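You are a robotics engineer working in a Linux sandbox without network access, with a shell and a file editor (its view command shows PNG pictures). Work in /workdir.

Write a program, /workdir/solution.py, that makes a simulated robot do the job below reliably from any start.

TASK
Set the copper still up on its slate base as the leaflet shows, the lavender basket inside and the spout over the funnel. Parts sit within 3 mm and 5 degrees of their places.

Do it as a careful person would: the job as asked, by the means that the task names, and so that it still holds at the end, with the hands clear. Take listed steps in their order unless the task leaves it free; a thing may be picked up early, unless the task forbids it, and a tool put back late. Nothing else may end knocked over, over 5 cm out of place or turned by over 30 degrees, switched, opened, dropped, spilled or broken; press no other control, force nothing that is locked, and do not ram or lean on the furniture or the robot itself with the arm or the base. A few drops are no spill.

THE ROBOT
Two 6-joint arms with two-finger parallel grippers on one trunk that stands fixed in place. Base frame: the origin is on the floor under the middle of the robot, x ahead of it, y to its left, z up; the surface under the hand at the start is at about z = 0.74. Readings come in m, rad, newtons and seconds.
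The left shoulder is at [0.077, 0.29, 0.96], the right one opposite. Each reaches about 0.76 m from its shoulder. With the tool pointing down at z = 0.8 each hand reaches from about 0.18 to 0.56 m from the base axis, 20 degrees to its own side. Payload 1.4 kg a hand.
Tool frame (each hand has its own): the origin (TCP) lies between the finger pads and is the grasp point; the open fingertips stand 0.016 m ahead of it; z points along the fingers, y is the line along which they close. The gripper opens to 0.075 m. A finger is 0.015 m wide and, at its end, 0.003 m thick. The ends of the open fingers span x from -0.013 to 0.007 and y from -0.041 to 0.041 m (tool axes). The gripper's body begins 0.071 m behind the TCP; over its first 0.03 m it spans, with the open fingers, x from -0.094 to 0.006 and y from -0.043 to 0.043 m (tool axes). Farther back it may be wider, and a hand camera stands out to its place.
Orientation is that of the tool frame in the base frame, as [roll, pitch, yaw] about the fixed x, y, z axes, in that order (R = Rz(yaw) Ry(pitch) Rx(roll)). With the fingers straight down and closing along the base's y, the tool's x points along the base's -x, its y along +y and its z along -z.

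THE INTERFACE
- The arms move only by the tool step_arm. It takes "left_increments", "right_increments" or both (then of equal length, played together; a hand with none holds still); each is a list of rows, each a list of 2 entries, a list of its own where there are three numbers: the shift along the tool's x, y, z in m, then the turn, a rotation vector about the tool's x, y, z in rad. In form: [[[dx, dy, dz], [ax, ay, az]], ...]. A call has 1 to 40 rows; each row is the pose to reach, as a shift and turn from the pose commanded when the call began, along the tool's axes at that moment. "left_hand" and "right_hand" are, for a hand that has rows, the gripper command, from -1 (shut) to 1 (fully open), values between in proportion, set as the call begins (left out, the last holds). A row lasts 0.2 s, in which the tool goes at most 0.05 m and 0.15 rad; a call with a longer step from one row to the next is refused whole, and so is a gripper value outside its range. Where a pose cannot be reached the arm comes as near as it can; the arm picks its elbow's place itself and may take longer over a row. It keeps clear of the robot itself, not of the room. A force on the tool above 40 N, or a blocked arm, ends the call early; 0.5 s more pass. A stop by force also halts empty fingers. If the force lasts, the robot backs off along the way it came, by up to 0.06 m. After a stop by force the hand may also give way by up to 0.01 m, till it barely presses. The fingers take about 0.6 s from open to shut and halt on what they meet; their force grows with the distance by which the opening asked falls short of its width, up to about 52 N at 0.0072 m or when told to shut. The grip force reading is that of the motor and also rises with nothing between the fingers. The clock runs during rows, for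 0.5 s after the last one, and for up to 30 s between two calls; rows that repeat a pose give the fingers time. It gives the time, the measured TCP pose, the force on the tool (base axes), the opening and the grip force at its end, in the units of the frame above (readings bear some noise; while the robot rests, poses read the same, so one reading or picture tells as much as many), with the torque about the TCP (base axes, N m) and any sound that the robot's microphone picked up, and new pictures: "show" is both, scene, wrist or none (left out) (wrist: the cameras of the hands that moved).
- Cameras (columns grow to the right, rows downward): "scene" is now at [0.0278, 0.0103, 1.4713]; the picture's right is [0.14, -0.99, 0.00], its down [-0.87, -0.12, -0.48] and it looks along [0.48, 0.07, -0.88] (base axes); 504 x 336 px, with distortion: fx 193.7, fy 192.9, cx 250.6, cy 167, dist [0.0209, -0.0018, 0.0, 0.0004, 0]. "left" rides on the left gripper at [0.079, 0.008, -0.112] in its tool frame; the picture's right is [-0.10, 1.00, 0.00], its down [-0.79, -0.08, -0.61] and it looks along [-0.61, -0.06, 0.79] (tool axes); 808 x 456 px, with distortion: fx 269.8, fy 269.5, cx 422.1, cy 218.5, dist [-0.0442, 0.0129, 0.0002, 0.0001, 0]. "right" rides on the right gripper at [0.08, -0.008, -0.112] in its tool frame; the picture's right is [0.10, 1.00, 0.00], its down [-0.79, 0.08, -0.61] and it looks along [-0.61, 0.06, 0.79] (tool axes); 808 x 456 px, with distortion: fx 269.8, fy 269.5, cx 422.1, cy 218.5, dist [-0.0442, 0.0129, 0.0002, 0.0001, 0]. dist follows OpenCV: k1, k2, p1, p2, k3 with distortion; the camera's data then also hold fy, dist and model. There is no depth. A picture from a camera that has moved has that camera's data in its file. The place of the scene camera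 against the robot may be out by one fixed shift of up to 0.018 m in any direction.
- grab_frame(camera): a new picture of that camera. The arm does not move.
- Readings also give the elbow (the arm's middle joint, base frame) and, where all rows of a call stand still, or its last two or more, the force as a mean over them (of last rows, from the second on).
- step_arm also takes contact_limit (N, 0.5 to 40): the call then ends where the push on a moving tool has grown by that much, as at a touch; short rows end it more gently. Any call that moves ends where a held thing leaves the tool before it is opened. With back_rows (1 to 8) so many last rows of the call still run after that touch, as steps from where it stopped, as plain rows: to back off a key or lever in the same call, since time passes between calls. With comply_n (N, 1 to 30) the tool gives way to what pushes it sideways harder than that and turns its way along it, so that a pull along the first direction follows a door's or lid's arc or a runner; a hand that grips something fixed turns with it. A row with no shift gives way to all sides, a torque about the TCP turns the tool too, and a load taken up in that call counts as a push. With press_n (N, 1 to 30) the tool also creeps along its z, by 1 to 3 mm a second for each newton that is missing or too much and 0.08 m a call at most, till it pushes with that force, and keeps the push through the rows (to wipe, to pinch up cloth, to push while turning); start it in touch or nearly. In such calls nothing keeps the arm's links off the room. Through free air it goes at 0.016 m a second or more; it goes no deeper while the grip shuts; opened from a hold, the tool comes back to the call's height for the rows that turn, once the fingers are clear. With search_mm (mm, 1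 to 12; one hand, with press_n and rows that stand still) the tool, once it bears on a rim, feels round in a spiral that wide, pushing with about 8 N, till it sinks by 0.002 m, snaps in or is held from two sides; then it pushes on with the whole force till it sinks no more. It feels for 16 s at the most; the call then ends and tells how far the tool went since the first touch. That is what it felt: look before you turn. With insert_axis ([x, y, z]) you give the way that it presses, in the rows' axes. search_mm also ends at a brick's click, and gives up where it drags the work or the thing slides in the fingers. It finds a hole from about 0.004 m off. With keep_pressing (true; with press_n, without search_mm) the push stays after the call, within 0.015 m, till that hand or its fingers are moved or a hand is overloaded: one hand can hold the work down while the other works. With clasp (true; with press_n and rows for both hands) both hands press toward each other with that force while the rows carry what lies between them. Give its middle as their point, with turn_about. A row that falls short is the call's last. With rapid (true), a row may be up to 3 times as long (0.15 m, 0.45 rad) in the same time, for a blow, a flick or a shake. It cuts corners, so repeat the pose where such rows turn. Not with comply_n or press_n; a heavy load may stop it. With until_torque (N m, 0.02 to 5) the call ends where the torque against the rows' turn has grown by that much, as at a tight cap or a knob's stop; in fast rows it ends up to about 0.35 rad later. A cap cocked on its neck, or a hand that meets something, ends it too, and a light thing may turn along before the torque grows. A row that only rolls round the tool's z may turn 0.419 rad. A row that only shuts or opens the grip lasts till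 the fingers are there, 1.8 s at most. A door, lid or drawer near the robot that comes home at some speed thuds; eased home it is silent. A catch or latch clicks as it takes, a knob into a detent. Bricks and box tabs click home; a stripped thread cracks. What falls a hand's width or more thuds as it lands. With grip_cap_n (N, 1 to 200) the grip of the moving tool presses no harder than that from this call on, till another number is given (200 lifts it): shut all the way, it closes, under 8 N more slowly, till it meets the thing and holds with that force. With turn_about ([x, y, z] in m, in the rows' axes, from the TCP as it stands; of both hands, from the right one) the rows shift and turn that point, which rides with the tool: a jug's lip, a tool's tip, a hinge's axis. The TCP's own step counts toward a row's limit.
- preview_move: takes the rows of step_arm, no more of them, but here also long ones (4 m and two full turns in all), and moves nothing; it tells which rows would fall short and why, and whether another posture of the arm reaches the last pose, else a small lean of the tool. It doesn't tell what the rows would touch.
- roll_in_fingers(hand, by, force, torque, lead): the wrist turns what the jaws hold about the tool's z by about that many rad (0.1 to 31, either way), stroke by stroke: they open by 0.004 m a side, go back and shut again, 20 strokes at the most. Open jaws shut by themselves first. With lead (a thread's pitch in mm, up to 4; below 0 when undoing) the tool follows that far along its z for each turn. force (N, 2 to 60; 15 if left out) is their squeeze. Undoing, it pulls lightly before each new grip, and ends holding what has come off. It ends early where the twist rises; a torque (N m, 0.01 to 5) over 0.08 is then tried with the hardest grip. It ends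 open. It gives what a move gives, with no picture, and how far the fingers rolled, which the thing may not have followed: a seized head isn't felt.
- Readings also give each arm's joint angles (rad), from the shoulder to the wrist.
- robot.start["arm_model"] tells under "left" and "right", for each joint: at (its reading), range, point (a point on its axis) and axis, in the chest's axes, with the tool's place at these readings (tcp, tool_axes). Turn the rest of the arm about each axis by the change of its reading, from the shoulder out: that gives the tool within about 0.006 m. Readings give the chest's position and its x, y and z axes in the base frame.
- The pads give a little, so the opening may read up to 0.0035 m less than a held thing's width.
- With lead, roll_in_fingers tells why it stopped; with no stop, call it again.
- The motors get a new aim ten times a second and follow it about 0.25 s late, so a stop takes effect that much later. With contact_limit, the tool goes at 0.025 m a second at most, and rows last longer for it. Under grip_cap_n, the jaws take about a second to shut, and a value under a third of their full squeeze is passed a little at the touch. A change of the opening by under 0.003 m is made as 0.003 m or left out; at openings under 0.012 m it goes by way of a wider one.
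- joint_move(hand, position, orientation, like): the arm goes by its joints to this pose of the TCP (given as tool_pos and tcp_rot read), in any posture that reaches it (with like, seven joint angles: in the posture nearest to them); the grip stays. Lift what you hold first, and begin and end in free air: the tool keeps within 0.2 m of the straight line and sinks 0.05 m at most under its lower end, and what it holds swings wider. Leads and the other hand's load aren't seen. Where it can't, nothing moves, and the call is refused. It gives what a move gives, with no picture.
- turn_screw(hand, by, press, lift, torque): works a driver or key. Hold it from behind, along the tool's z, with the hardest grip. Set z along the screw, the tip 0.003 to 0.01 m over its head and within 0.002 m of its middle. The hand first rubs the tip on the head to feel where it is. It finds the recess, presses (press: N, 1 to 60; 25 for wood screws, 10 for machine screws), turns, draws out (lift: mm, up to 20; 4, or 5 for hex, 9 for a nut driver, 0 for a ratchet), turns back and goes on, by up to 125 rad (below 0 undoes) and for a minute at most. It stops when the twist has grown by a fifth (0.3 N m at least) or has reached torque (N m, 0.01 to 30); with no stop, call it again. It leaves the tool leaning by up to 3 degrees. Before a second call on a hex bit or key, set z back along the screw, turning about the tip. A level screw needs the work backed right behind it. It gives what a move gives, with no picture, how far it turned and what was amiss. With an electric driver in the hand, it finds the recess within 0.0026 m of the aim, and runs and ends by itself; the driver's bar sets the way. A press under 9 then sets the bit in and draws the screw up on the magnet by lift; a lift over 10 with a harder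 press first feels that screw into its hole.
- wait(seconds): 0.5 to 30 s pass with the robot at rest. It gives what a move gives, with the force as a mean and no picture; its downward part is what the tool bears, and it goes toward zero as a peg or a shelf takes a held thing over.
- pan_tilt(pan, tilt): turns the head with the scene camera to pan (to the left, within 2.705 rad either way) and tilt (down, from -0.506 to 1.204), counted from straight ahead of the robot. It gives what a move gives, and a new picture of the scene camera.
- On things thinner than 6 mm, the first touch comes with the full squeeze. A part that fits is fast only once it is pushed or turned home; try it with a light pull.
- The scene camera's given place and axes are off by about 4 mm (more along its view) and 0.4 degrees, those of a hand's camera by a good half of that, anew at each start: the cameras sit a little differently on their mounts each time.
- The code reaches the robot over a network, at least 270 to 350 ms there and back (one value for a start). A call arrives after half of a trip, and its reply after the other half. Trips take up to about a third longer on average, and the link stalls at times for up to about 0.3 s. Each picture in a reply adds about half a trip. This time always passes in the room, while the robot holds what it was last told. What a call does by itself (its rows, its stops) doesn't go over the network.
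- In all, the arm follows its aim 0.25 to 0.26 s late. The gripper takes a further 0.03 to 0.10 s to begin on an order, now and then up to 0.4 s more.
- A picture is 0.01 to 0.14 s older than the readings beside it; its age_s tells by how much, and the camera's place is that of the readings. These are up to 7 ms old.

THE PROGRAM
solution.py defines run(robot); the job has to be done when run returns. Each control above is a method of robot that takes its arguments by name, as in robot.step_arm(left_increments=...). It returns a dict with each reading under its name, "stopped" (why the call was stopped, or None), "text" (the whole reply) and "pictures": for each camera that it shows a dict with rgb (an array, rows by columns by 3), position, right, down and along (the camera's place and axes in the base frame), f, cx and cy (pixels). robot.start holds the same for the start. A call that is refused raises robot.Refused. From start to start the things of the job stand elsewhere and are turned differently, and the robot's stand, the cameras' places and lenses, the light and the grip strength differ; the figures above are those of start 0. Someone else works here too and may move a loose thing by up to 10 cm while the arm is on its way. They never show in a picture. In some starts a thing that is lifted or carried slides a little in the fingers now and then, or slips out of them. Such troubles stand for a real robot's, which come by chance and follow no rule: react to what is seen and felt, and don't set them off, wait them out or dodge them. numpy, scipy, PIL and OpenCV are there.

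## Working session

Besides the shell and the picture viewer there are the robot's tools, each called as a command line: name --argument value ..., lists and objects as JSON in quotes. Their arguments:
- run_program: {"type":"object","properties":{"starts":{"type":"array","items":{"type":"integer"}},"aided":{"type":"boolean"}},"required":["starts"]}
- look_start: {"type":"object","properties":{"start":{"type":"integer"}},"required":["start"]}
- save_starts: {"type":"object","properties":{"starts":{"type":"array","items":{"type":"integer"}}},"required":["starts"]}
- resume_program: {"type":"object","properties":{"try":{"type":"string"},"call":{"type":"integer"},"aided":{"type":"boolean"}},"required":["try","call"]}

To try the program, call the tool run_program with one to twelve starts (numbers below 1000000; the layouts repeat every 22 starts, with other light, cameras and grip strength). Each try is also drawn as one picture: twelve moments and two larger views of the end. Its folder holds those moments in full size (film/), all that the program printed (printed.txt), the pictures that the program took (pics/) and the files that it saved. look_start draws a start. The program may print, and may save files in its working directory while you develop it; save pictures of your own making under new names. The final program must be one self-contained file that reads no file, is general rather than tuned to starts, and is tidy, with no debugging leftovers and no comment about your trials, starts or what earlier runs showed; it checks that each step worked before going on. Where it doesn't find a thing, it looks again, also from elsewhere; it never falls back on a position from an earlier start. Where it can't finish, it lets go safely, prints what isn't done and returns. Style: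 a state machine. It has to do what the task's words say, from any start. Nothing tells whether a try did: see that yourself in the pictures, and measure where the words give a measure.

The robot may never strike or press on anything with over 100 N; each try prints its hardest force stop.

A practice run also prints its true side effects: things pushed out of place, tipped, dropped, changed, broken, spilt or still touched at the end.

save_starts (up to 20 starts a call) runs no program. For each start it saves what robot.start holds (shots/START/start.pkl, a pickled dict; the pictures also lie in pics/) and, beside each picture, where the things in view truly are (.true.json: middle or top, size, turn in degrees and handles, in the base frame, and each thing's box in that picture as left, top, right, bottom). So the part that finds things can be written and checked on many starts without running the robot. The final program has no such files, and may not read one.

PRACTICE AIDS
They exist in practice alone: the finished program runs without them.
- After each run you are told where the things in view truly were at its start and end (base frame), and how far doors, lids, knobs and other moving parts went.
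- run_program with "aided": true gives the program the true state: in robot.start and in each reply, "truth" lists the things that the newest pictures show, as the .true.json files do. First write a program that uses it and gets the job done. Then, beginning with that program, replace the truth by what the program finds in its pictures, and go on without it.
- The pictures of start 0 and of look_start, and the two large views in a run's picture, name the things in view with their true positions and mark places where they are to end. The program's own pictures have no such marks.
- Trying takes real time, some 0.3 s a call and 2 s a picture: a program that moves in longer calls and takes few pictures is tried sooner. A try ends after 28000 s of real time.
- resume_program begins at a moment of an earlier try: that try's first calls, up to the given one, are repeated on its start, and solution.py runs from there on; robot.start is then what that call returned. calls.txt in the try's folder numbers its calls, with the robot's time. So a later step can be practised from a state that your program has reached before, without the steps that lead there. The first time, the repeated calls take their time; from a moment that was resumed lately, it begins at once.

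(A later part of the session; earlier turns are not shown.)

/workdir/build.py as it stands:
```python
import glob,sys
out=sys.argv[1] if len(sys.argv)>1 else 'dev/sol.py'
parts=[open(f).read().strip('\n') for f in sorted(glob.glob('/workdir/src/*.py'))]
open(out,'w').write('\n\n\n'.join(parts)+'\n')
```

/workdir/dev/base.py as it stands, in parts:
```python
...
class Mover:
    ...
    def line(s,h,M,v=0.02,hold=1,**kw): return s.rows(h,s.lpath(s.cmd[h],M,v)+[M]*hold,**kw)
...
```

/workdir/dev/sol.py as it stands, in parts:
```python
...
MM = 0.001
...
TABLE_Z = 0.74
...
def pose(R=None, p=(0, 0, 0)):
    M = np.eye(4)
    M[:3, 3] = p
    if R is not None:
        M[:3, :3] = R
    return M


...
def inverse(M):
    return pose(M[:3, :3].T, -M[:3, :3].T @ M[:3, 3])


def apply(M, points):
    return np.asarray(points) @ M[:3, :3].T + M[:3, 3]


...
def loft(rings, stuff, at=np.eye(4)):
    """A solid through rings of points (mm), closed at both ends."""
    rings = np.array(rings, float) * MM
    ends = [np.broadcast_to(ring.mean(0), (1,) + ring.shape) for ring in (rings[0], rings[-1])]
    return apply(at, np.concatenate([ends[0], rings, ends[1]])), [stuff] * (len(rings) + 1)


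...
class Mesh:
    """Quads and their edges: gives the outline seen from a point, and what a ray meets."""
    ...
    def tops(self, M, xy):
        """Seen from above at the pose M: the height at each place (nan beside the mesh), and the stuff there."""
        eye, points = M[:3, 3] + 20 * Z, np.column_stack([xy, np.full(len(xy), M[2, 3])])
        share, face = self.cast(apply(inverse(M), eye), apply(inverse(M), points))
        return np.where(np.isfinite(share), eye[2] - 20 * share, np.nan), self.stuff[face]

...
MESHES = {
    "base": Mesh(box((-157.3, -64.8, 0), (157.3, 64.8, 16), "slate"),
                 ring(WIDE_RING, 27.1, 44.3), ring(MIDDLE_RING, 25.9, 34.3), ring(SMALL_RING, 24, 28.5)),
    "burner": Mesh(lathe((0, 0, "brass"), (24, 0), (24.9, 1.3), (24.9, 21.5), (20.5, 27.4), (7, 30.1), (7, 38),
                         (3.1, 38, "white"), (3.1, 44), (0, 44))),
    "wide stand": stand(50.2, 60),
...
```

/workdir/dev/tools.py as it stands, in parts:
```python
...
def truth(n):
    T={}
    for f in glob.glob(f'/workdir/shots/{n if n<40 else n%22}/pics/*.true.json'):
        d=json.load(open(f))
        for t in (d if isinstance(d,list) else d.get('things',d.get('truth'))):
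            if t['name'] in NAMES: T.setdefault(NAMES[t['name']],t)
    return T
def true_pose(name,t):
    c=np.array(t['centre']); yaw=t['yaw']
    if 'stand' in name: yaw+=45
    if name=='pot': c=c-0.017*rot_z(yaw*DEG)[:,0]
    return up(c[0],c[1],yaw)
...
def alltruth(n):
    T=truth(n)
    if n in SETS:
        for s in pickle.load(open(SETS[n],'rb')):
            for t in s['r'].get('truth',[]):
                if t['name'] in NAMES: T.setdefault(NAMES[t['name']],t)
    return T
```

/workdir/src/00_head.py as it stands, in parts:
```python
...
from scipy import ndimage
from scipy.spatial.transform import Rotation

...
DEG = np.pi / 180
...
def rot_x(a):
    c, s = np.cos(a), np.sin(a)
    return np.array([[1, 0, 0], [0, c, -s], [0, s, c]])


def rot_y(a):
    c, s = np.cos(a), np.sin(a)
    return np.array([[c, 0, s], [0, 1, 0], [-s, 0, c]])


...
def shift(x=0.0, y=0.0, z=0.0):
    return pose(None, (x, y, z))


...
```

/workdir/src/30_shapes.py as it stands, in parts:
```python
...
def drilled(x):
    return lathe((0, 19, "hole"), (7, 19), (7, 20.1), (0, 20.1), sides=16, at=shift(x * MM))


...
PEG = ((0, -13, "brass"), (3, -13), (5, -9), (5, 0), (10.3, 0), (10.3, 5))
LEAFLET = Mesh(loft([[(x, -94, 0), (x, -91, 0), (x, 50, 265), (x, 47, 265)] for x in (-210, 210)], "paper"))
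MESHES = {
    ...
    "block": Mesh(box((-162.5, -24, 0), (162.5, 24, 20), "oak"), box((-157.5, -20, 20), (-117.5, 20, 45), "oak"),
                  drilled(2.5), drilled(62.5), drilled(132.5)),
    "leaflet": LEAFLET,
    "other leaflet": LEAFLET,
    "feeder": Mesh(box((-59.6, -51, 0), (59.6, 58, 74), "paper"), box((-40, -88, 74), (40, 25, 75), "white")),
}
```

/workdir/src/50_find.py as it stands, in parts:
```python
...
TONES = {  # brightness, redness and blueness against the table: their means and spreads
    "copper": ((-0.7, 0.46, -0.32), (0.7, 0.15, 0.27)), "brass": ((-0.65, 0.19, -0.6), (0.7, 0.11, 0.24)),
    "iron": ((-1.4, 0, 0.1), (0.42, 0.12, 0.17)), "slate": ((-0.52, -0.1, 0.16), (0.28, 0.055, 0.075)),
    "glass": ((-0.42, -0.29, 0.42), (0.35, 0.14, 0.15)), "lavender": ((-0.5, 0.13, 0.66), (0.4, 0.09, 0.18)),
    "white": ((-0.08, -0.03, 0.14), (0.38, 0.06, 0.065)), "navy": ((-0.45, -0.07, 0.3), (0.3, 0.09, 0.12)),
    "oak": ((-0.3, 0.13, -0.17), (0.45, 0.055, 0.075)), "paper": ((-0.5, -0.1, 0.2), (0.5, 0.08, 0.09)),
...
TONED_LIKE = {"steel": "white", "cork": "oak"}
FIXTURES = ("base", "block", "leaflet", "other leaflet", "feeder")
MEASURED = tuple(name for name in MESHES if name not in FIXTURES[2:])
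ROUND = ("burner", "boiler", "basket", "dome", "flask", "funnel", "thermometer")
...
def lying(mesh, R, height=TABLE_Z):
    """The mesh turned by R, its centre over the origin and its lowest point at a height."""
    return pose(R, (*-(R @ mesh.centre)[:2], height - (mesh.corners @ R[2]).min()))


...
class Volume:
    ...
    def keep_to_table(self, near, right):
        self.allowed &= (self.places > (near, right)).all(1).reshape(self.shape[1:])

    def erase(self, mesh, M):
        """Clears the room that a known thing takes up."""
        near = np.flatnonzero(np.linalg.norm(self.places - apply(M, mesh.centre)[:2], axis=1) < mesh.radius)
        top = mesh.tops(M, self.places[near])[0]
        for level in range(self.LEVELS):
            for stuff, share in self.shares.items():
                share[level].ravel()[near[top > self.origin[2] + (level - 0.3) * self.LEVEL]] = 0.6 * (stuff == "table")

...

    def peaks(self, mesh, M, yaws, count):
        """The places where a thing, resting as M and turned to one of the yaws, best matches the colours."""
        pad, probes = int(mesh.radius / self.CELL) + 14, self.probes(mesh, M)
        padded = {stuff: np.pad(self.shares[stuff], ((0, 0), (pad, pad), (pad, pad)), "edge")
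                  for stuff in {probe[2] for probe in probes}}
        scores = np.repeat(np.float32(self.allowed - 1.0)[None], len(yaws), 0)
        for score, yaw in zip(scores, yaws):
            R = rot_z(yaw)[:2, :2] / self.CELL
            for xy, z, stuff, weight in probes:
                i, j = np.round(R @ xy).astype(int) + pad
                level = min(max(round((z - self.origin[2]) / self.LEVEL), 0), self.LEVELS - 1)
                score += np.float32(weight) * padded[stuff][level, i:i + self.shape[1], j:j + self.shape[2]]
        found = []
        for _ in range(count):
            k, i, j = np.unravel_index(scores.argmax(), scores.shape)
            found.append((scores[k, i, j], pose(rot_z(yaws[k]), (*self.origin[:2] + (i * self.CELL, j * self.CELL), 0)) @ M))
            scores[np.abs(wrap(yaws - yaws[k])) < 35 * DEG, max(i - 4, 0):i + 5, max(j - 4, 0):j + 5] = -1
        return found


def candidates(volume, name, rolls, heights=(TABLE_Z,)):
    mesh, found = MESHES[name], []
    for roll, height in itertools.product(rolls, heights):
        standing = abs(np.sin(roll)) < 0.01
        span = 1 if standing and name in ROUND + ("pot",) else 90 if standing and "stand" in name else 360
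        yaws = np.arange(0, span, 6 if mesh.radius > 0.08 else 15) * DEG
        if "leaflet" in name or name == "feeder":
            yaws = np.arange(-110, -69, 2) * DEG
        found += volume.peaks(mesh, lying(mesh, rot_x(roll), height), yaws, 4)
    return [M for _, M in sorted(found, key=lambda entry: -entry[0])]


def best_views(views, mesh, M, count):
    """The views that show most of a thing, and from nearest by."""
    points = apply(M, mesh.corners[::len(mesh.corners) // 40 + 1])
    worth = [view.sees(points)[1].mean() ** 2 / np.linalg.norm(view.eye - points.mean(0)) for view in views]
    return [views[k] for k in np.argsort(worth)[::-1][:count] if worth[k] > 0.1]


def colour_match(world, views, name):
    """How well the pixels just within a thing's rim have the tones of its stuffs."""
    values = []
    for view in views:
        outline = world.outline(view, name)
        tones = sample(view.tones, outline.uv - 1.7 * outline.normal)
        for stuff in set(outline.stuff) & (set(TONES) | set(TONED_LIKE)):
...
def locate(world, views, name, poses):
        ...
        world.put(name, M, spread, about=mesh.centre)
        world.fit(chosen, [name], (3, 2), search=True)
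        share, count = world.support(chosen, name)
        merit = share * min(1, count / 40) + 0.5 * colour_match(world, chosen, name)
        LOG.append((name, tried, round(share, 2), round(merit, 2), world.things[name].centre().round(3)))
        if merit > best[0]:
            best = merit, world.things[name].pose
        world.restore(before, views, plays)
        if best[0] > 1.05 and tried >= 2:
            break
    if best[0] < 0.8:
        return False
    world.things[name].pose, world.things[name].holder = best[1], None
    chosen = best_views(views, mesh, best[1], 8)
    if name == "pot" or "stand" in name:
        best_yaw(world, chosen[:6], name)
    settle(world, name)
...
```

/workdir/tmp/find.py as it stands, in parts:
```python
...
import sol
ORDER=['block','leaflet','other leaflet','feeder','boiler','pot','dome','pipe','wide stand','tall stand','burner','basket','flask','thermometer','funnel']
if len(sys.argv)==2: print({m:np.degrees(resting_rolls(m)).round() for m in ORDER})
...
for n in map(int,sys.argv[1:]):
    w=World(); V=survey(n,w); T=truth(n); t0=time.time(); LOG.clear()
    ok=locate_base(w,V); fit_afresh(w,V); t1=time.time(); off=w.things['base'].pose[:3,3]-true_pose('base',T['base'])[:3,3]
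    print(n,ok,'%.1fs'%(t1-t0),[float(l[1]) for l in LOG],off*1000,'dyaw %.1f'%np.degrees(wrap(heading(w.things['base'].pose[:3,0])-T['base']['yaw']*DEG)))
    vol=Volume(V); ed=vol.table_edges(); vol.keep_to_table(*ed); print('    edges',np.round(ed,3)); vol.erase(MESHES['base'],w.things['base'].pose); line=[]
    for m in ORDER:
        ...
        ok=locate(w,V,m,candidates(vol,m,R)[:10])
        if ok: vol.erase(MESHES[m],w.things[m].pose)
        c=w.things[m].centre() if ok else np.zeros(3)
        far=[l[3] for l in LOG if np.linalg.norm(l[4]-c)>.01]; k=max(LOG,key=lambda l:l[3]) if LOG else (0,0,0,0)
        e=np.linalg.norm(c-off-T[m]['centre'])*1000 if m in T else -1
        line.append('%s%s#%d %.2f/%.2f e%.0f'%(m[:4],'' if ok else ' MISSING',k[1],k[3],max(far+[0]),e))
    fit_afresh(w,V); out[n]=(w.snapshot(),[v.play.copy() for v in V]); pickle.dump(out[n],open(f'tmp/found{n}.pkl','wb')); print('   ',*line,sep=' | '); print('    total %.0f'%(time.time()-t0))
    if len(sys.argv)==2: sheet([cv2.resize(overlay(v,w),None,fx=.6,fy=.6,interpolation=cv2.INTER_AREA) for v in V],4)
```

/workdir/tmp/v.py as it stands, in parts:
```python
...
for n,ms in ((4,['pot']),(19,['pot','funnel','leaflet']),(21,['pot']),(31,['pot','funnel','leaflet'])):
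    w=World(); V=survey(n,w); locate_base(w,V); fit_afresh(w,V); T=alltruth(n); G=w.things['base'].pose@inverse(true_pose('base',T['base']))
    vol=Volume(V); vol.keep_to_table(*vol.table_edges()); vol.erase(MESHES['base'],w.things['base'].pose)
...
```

View /workdir/tmp/a.png

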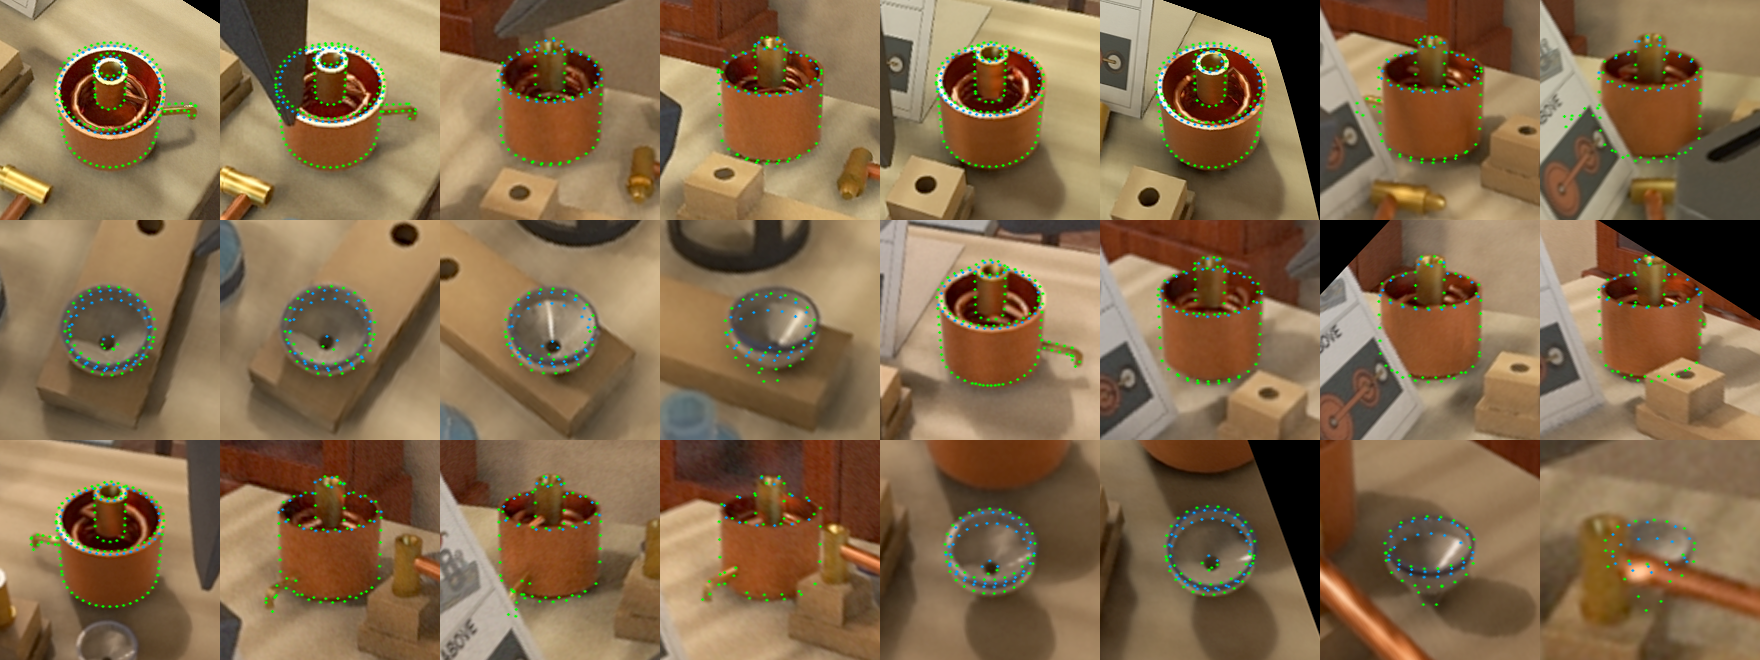

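```bash
cd /workdir && python - <<'E'
s=open('src/50_find.py').read()
a=s.index('    def erase('); b=s.index('    def peaks(')
s=s[:a]+'''    def forbid(self, mesh, M, margin):
        """Bars the floor that a known thing covers, and a margin round it."""
        near = np.flatnonzero(np.linalg.norm(self.places - apply(M, mesh.centre)[:2], axis=1) < mesh.radius)
        free = np.ones(self.shape[1:], bool)
        free.ravel()[near] = np.isnan(mesh.tops(M, self.places[near])[0])
        self.allowed &= ndimage.distance_transform_edt(free) * self.CELL > margin

    def probes(self, mesh, M):
        """Points in a thing's faces and on the table beside it, each with a stuff to look for and a weight."""
        step = np.clip(mesh.radius / 22, 1.5 * MM, 7 * MM)
        count = int(mesh.radius / step) + 9
        xy = step * (np.indices((2 * count + 1,) * 2).reshape(2, -1).T - count)
        away = ndimage.distance_transform_edt(np.isnan(mesh.tops(M, xy)[0]).reshape(2 * count + 1, -1)).ravel() * step
        beside = xy[(away > 7 * MM) & (away < 7 * MM + 3 * step)]
        random = np.random.default_rng(0)
        shown = mesh.area * np.clip(mesh.normal @ M[2, :3] + 0.8, 0, 1)
        face = random.choice(len(shown), 1500, p=shown / shown.sum())
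        mix = random.dirichlet(np.ones(4) / 2, len(face))
        points = apply(M, np.einsum("nk,nkd->nd", mix, mesh.quads[face]) - 1.5 * MM * mesh.normal[face])
        stuff = np.array([TONED_LIKE.get(s, s) for s in mesh.stuff[face]])
        usable = (points[:, 2] < self.origin[2] + self.LEVELS * self.LEVEL) & np.isin(stuff, list(TONES))
        kinds, counts = np.unique(stuff[usable], return_counts=True)
        probes = []
        for kind, weight in zip(kinds, counts ** 0.7 / (counts ** 0.7).sum()):
            inner = points[usable & (stuff == kind)][:int(80 * weight) + 3]
            outer = random.permutation(beside)[:int(40 * weight) + 3]
            for sought, within, without in ((kind, 1.0, -0.6), ("table", -0.5, 0.4)):
                probes += [(p[:2], p[2], sought, within * weight / len(inner)) for p in inner]
                probes += [(p, TABLE_Z, sought, without * weight / len(outer)) for p in outer]
        return probes

'''+s[b:]
s=s.replace('"white": ((-0.08, -0.03, 0.14), (0.38, 0.06, 0.065))','"white": ((-0.25, -0.03, 0.14), (0.6, 0.06, 0.065))')
s=s.replace('"navy": ((-0.45, -0.07, 0.3), (0.3, 0.09, 0.12))','"navy": ((-0.6, -0.07, 0.3), (0.5, 0.09, 0.12))')
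s=s.replace("(self.places > (near, right))","(self.places > (near - 15 * MM, right - 15 * MM))")
s=s.replace("yaws, 4)","yaws, 6)")
open('src/50_find.py','w').write(s)
s=open('tmp/find.py').read()
s=s.replace("vol.erase(MESHES['base'],w.things['base'].pose)","vol.forbid(MESHES['base'],w.things['base'].pose,.008)").replace("if ok: vol.erase(MESHES[m],w.things[m].pose)","if ok and m not in('block','pipe'): vol.forbid(MESHES[m],w.things[m].pose,.008)")
s=s.replace("T=truth(n)","T=alltruth(n)").replace("off=w.things['base'].pose[:3,3]-true_pose('base',T['base'])[:3,3]","G=w.things['base'].pose@inverse(true_pose('base',T['base'])); off=G[:3,3]").replace("c-off-T[m]['centre']","c-apply(G,T[m]['centre'])").replace("[:10]","[:12]")
s=s.replace("print('    edges',np.round(ed,3));","").replace("    print(n,ok,","    if 0: print(n,ok,").replace("print('   ',*line,sep=' | '); print('    total %.0f'%(time.time()-t0))","print(n,*line,'%.0fs'%(time.time()-t0),sep='|')")
open('tmp/find.py','w').write(s)
E
python build.py; (./py tmp/find.py 0 2 4 6 8 11 > tmp/o1.txt & ./py tmp/find.py 13 15 17 19 21 31 > tmp/o2.txt; wait); cat tmp/o1.txt tmp/o2.txt
```

```text
0|bloc#0 0.90/0.69 e2|leaf#1 1.02/0.43 e22|othe MISSING#1 0.48/0.48 e-1|feed MISSING#5 0.37/0.37 e1068|boil#0 1.17/0.54 e3|pot#1 1.08/1.08 e4|dome#0 1.17/0.00 e2|pipe MISSING#9 0.63/0.63 e945|wide#0 1.01/0.46 e4|tall#0 1.01/0.51 e4|burn#0 1.29/0.37 e2|bask#0 1.03/0.42 e2|flas#0 1.13/0.40 e5|ther#0 1.08/0.50 e4|funn MISSING#0 0.59/0.59 e832|24s
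2|bloc#0 1.03/0.84 e2|leaf#2 1.10/0.00 e20|othe MISSING#2 0.41/0.41 e-1|feed MISSING#3 0.68/0.68 e1091|boil#0 1.18/0.75 e4|pot#0 1.10/0.48 e2|dome#0 1.32/0.00 e1|pipe MISSING#9 0.43/0.43 e960|wide#1 1.08/0.41 e4|tall#0 1.18/0.40 e2|burn#0 1.30/0.00 e1|bask#0 1.09/0.36 e2|flas#0 1.17/0.32 e2|ther#0 1.22/0.66 e3|funn#0 1.26/0.69 e2|22s
4|bloc#1 1.13/0.84 e2|leaf#1 1.09/0.00 e-1|othe MISSING#3 0.37/0.37 e-1|feed MISSING#3 0.36/0.36 e1057|boil#0 1.24/0.64 e4|pot#0 1.06/1.06 e3|dome#0 1.33/0.00 e3|pipe#0 1.11/0.79 e2|wide#0 1.20/0.55 e5|tall#0 1.23/0.54 e2|burn#0 1.32/0.51 e3|bask#0 1.20/0.48 e2|flas#0 1.17/0.39 e2|ther#1 1.16/0.72 e3|funn#1 1.09/0.66 e3|21s
6|bloc#0 1.22/0.00 e2|leaf MISSING#0 0.41/0.41 e1176|othe MISSING#0 0.41/0.41 e-1|feed MISSING#2 0.41/0.41 e966|boil#0 1.28/0.51 e3|pot#2 1.06/1.06 e2|dome#0 1.30/0.61 e2|pipe#0 1.14/0.72 e1|wide#0 1.20/0.41 e3|tall#0 1.22/0.42 e1|burn#0 1.23/0.41 e2|bask#0 1.12/0.48 e2|flas#0 0.99/0.38 e1|ther#0 1.09/0.52 e2|funn#2 1.20/0.66 e1|30s
8|bloc#0 1.13/0.00 e0|leaf#3 1.00/0.40 e21|othe MISSING#1 0.39/0.39 e-1|feed MISSING#0 0.37/0.37 e966|boil#0 1.09/0.33 e4|pot#1 1.13/0.46 e2|dome#0 1.26/0.00 e2|pipe#0 1.10/0.71 e0|wide#0 1.14/0.41 e1|tall#0 1.23/0.56 e1|burn#0 1.22/0.34 e1|bask#0 1.10/0.42 e1|flas#0 1.10/0.47 e2|ther#0 1.21/0.69 e2|funn#2 1.08/0.55 e1|28s
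11|bloc#1 1.06/0.83 e1|leaf MISSING#2 0.30/0.30 e1145|othe MISSING#2 0.30/0.30 e-1|feed MISSING#0 0.46/0.46 e1066|boil#0 1.21/0.33 e3|pot#0 0.89/0.74 e4|dome#1 1.29/0.00 e1|pipe#0 1.07/0.33 e3|wide#0 1.12/0.37 e2|tall#0 1.14/0.22 e1|burn#0 1.14/0.43 e1|bask#0 1.09/0.43 e3|flas#0 1.07/0.30 e2|ther#0 1.07/0.52 e1|funn#0 1.22/0.66 e0|24s
13|bloc#1 1.02/0.72 e1|leaf#0 1.09/0.36 e-1|othe MISSING#1 0.41/0.41 e-1|feed MISSING#3 0.40/0.40 e1030|boil#0 1.21/0.55 e3|pot#0 1.05/0.38 e2|dome#0 1.19/0.61 e1|pipe#0 1.05/0.56 e1|wide#0 1.13/0.37 e2|tall#0 1.18/0.36 e1|burn#0 1.27/0.67 e2|bask#0 1.15/0.31 e1|flas#0 1.14/0.32 e1|ther#0 1.10/0.63 e2|funn#3 1.06/0.61 e2|23s
15|bloc#1 1.14/0.69 e2|leaf MISSING#5 0.36/0.36 e1099|othe MISSING#5 0.36/0.36 e-1|feed MISSING#0 0.45/0.45 e999|boil#0 1.26/0.37 e2|pot#1 1.04/0.49 e3|dome#0 1.31/0.51 e1|pipe#0 1.08/0.00 e2|wide#0 1.13/0.17 e2|tall#0 1.20/0.28 e2|burn#0 1.27/0.49 e1|bask#0 1.08/0.56 e1|flas#0 1.14/0.41 e2|ther#0 1.12/0.65 e2|funn#6 1.26/0.76 e1|22s
17|bloc#1 1.00/0.74 e1|leaf#2 1.04/0.42 e22|othe MISSING#3 0.42/0.42 e-1|feed MISSING#0 0.32/0.32 e986|boil#0 1.24/0.41 e3|pot#0 1.06/1.06 e2|dome#0 1.22/0.00 e2|pipe#0 1.21/0.27 e1|wide#0 1.19/0.49 e2|tall#0 1.20/0.58 e3|burn#0 1.29/0.00 e2|bask#0 1.21/0.26 e1|flas#0 1.15/0.31 e2|ther#0 1.07/0.59 e2|funn#1 1.19/0.63 e1|22s
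19|bloc#0 1.04/0.83 e2|leaf MISSING#1 0.46/0.46 e1167|othe MISSING#1 0.46/0.46 e-1|feed MISSING#5 0.74/0.74 e1006|boil#0 1.25/0.44 e3|pot#2 1.08/0.47 e9|dome#0 1.27/0.00 e2|pipe#0 1.25/0.37 e2|wide#0 1.17/0.35 e4|tall#0 1.24/0.41 e2|burn#0 1.25/0.41 e2|bask#0 1.12/0.53 e3|flas#0 1.16/0.37 e2|ther#0 1.19/0.50 e2|funn MISSING#0 0.77/0.77 e865|24s
21|bloc#0 1.11/0.00 e2|leaf#0 1.08/0.00 e22|othe MISSING#3 0.49/0.49 e-1|feed MISSING#5 0.40/0.40 e1052|boil#0 1.18/0.77 e3|pot#0 1.12/1.12 e7|dome#0 1.24/0.52 e2|pipe#0 1.18/0.40 e1|wide#0 1.15/0.40 e2|tall#0 1.21/0.42 e2|burn#0 1.26/0.39 e1|bask#0 1.13/0.38 e1|flas#0 1.06/0.33 e3|ther#0 1.13/0.64 e2|funn#0 1.22/0.39 e1|28s
31|bloc#1 0.95/0.77 e1|leaf#2 1.04/0.46 e22|othe MISSING#1 0.43/0.43 e-1|feed#3 0.85/0.36 e15|boil#0 1.25/0.65 e2|pot#1 1.03/1.03 e1|dome#0 1.26/0.54 e1|pipe MISSING#8 0.44/0.44 e976|wide#0 1.18/0.48 e1|tall#0 1.19/0.54 e1|burn#0 1.31/0.00 e1|bask#0 1.04/0.41 e2|flas#0 1.10/0.39 e2|ther#0 1.14/0.58 e1|funn#7 1.13/0.67 e2|29s
```

```bash
cd /workdir && python - <<'E'
s=open('src/30_shapes.py').read()
a=s.index('    "feeder"'); b=s.index('}',a); s=s[:a]+s[b:]
s=s.replace('''LEAFLET = Mesh(loft([[(x, -94, 0), (x, -91, 0), (x, 50, 265), (x, 47, 265)] for x in (-210, 210)], "paper"))''','''HOLES = (2.5, 62.5, 132.5)
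LEAFLET = Mesh(loft([[(0, 0, z), (3, 0, z), (3, 420, z), (0, 420, z)] for z in (0, 301)], "paper", pose(rot_y(28 * DEG))))''')
s=s.replace("drilled(2.5), drilled(62.5), drilled(132.5))","*map(drilled, HOLES))")
open('src/30_shapes.py','w').write(s)
s=open('src/50_find.py').read()
s=s.replace(', "other leaflet", "feeder")',', "other leaflet")')
a=s.index('        step = np.clip(mesh.radius / 22'); b=s.index('        random = np.random.default_rng(0)\n        shown')
s=s[:a]+s[b:]
s=s.replace('''        probes = []
        for kind, weight in zip(kinds, counts''','''        bearing = random.uniform(0, 2 * np.pi, len(points))
        beside = (points[:, :2] + 16 * MM * np.column_stack([np.cos(bearing), np.sin(bearing)]))[usable]
        beside = beside[np.isnan(mesh.tops(M, beside)[0]) & (cKDTree(points[:, :2]).query(beside)[0] > 7 * MM)]
        probes = []
        for kind, weight in zip(kinds, counts''')
s=s.replace("pad, probes = int(mesh.radius / self.CELL) + 14, self.probes(mesh, M)","probes = self.probes(mesh, M)\n        pad = int(max(np.linalg.norm(probe[0]) for probe in probes) / self.CELL) + 2")
a=s.index('def candidates('); b=s.index('def best_views')
s=s[:a]+'''def candidates(volume, name, rolls, heights=(TABLE_Z,)):
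    """Likely poses of a thing: the best of each way of resting first, then the others."""
    mesh, found = MESHES[name], []
    if "leaflet" in name:
        return [M for _, M in volume.peaks(mesh, shift(0.015, 0.015, TABLE_Z), np.arange(-12, 13, 2) * DEG, 6)]
    for roll, height in itertools.product(rolls, heights):
        standing = abs(np.sin(roll)) < 0.01
        span = 1 if standing and name in ROUND + ("pot",) else 90 if standing and "stand" in name else 360
        yaws = np.arange(0, span, 6 if mesh.radius > 0.08 else 15) * DEG
        peaks = volume.peaks(mesh, lying(mesh, rot_x(roll), height), yaws, 6)
        found += [(score - 0.04 * rank, M) for rank, (score, M) in enumerate(peaks)]
    return [M for _, M in sorted(found, key=lambda entry: -entry[0])]


def racked(world, name):
    """The poses in which a small part may stand in the holes of the oak block."""
    block = world.things["block"].pose
    if block is None or name not in ("pipe", "funnel", "thermometer"):
        return []
    if name == "pipe":
        return [block @ shift(HOLES[0] * MM - 0.14, 0, 0.045)]
    return [block @ shift(x * MM, 0, 0.006) for x in HOLES]


'''+s[b:]
s=s.replace("if best[0] > 1.05 and tried >= 2:","if best[0] > 1.0 and tried >= 2 or best[0] > 1.15:")
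open('src/50_find.py','w').write(s)
s=open('src/00_head.py').read()
s=s.replace('from scipy.spatial.transform','from scipy.spatial import cKDTree\nfrom scipy.spatial.transform')
open('src/00_head.py','w').write(s)
s=open('tmp/find.py').read()
s=s.replace(",'feeder'","").replace("candidates(vol,m,R)[:12]","racked(w,m)+candidates(vol,m,R)[:14]")
open('tmp/find.py','w').write(s)
E
python build.py; (./py tmp/find.py 0 2 4 6 8 11 > tmp/o1.txt & ./py tmp/find.py 13 15 17 19 21 31 > tmp/o2.txt; wait); cat tmp/o1.txt tmp/o2.txt
```

```text
0|bloc#1 0.91/0.74 e2|leaf#5 1.00/0.00 e21|othe#5 1.00/0.00 e-1|boil#0 1.14/0.62 e2|pot#1 1.04/1.04 e3|dome#0 1.28/0.00 e2|pipe#0 1.20/0.00 e2|wide#1 0.94/0.46 e3|tall#1 0.97/0.49 e4|burn#0 1.16/0.00 e2|bask#0 1.02/0.38 e2|flas#0 1.14/0.43 e4|ther#3 1.08/0.50 e3|funn#2 1.19/0.18 e3|33s
2|bloc#3 1.02/0.85 e2|leaf#0 1.08/0.00 e20|othe#2 1.10/0.00 e-1|boil#0 1.23/0.00 e4|pot#0 1.11/0.44 e2|dome#0 1.31/0.00 e2|pipe#0 1.22/0.00 e2|wide#0 1.15/0.00 e4|tall#0 1.19/0.00 e2|burn#0 1.30/0.00 e1|bask#0 1.05/0.36 e2|flas#0 1.14/0.28 e2|ther#3 1.25/0.68 e3|funn#4 1.26/0.57 e2|25s
4|bloc#2 1.13/0.82 e2|leaf#0 1.09/0.00 e-1|othe#1 1.10/0.00 e-1|boil#0 1.25/0.00 e5|pot#0 0.99/0.99 e3|dome#0 1.34/0.00 e3|pipe#1 1.08/0.35 e1|wide#0 1.20/0.00 e5|tall#0 1.23/0.00 e2|burn#0 1.33/0.00 e3|bask#0 1.22/0.00 e2|flas#0 1.20/0.00 e2|ther#4 1.18/0.58 e2|funn#10 1.06/0.67 e2|32s
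6|bloc#1 1.22/0.00 e2|leaf MISSING#1 0.60/0.60 e1177|othe MISSING#1 0.60/0.60 e-1|boil#0 1.21/0.00 e3|pot#1 1.00/1.00 e1|dome#0 1.30/0.00 e1|pipe#1 1.14/0.28 e1|wide#0 1.20/0.00 e2|tall#0 1.22/0.00 e1|burn#0 1.23/0.00 e2|bask#0 1.11/0.57 e2|flas#0 0.98/0.36 e1|ther#3 1.10/0.30 e1|funn#4 1.24/0.64 e1|30s
8|bloc#1 1.12/0.89 e1|leaf MISSING#3 0.54/0.54 e1139|othe MISSING#3 0.54/0.54 e-1|boil#0 1.18/0.00 e3|pot#1 1.10/0.46 e1|dome#0 1.26/0.00 e2|pipe#1 1.11/0.24 e0|wide#0 1.20/0.00 e1|tall#0 1.23/0.00 e1|burn#0 1.21/0.00 e1|bask#0 1.12/0.49 e1|flas#0 1.10/0.40 e2|ther#3 1.20/0.33 e2|funn#11 0.97/0.76 e3|27s
11|bloc#2 1.01/0.72 e1|leaf#5 1.07/0.52 e22|othe#5 1.06/0.55 e-1|boil#0 1.18/0.00 e3|pot MISSING#1 0.73/0.73 e968|dome#0 1.28/0.00 e3|pipe#1 1.07/0.32 e3|wide#0 1.13/0.33 e2|tall#0 1.13/0.31 e1|burn#0 1.15/0.00 e1|bask#0 1.08/0.41 e2|flas#0 1.12/0.59 e2|ther#3 1.07/0.27 e1|funn#3 1.23/0.15 e1|23s
13|bloc#1 1.02/0.70 e1|leaf#4 0.97/0.46 e-1|othe#4 1.04/0.53 e-1|boil#0 1.13/0.55 e3|pot#0 1.06/0.39 e2|dome#0 1.17/0.00 e2|pipe#1 1.08/0.39 e1|wide#0 1.01/0.45 e2|tall#0 1.16/0.00 e1|burn#0 1.29/0.00 e2|bask#0 1.02/0.40 e1|flas#0 1.14/0.29 e1|ther#3 1.11/0.29 e2|funn#8 1.03/0.64 e1|36s
15|bloc#0 1.17/0.00 e2|leaf#2 0.99/0.59 e21|othe#2 0.98/0.58 e-1|boil#0 1.24/0.00 e2|pot#1 1.17/0.43 e3|dome#0 1.28/0.00 e1|pipe#1 1.16/0.27 e1|wide#0 1.15/0.18 e2|tall#0 1.20/0.00 e2|burn#0 1.27/0.00 e1|bask#0 1.11/0.45 e1|flas#0 1.11/0.39 e2|ther#3 1.10/0.29 e2|funn#4 1.26/0.55 e1|33s
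17|bloc#2 1.01/0.72 e1|leaf MISSING#2 0.59/0.59 e1128|othe MISSING#2 0.59/0.59 e-1|boil#0 1.26/0.00 e3|pot#1 1.09/1.09 e2|dome#0 1.21/0.00 e2|pipe#2 1.20/0.38 e1|wide#0 1.17/0.00 e2|tall#0 1.20/0.00 e2|burn#0 1.27/0.00 e2|bask#0 1.19/0.00 e1|flas#0 1.13/0.36 e2|ther#3 1.00/0.81 e2|funn#4 1.22/0.70 e1|21s
19|bloc#2 1.04/0.80 e2|leaf MISSING#0 0.60/0.60 e1167|othe MISSING#0 0.60/0.60 e-1|boil#0 1.25/0.00 e3|pot#1 1.07/0.47 e4|dome#0 1.27/0.00 e2|pipe#1 1.26/0.21 e2|wide#0 1.17/0.00 e4|tall#0 1.24/0.00 e2|burn#0 1.26/0.00 e2|bask#0 1.12/0.59 e3|flas#0 1.16/0.00 e2|ther#3 1.21/0.53 e2|funn#2 1.21/0.13 e2|20s
21|bloc#2 1.17/0.87 e2|leaf#1 1.07/0.00 e22|othe#1 1.13/0.00 e-1|boil#0 1.18/0.00 e4|pot#0 1.12/1.12 e5|dome#0 1.31/0.00 e2|pipe#1 1.18/0.18 e2|wide#0 1.16/0.00 e3|tall#0 1.20/0.00 e2|burn#0 1.26/0.00 e1|bask#0 1.15/0.00 e1|flas#0 1.03/0.32 e3|ther#3 1.10/0.26 e2|funn#3 1.22/0.11 e1|27s
31|bloc#4 0.94/0.72 e1|leaf MISSING#3 0.59/0.59 e1152|othe MISSING#3 0.59/0.59 e-1|boil#0 1.23/0.00 e3|pot#1 0.92/0.92 e1|dome#0 1.26/0.00 e2|pipe#0 1.24/0.00 e0|wide#0 1.17/0.00 e2|tall#0 1.19/0.00 e1|burn#0 1.28/0.00 e2|bask#0 1.03/0.51 e2|flas#0 1.16/0.00 e1|ther#3 1.13/0.51 e1|funn MISSING#12 0.75/0.75 e1016|23s
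```

```bash
cd /workdir && python - <<'E'
s=open('src/50_find.py').read()
s=s.replace('''        self.allowed &= ndimage.distance_transform_edt(free) * self.CELL > margin
''','''        free = ndimage.distance_transform_edt(free) * self.CELL > margin
        self.allowed &= free
        for stuff, share in self.shares.items():
            share[:, ~free] = 0.5 * (stuff == "table")
''')
s=s.replace('''        return [M for _, M in volume.peaks(mesh, shift(0.015, 0.015, TABLE_Z), np.arange(-12, 13, 2) * DEG, 6)]
    for roll, height in itertools.product(rolls, heights):
''','''        found = volume.peaks(mesh, shift(0.015, 0.015, TABLE_Z), np.arange(-12, 13, 2) * DEG, 8)
    for roll, height in itertools.product(rolls, heights) if not found else ():
''')
s=s.replace('''    return [M for _, M in sorted(found, key=lambda entry: -entry[0])]
''','''    yield from [M for _, M in sorted(found, key=lambda entry: -entry[0])][:16]
''')
open('src/50_find.py','w').write(s)
s=open('tmp/find.py').read()
s=s.replace("racked(w,m)+candidates(vol,m,R)[:14]","itertools.chain(racked(w,m),candidates(vol,m,R))")
s=s.replace("line.append('%s%s#%d","if not ok or k[3]<.95 or k[1]>4 or max(far+[0])>.85 and m!='pot': line.append('%s%s#%d")
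open('tmp/find.py','w').write(s)
E
python build.py; (./py tmp/find.py 0 2 4 6 8 11 > tmp/o1.txt & ./py tmp/find.py 13 15 17 19 21 31 > tmp/o2.txt; wait); cat tmp/o1.txt tmp/o2.txt
```

```text
0|bloc#1 0.91/0.74 e2|leaf#5 1.00/0.00 e21|othe MISSING#2 0.75/0.75 e-1|27s
2|othe MISSING#6 0.59/0.59 e-1|19s
4|othe MISSING#5 0.58/0.58 e-1|30s
6|pot#1 0.92/0.92 e1|35s
8|bloc#1 1.12/0.89 e1|othe#7 1.10/0.45 e-1|funn#7 1.09/0.58 e1|21s
11|pot MISSING#1 0.67/0.67 e968|24s
13|othe MISSING#3 0.78/0.78 e-1|funn#7 1.01/0.66 e1|29s
15|leaf#5 1.00/0.00 e21|20s
17|20s
19|othe MISSING#6 0.62/0.62 e-1|28s
21|bloc#2 1.17/0.87 e2|othe#5 1.07/0.47 e-1|25s
31|bloc#4 0.94/0.72 e1|17s
```

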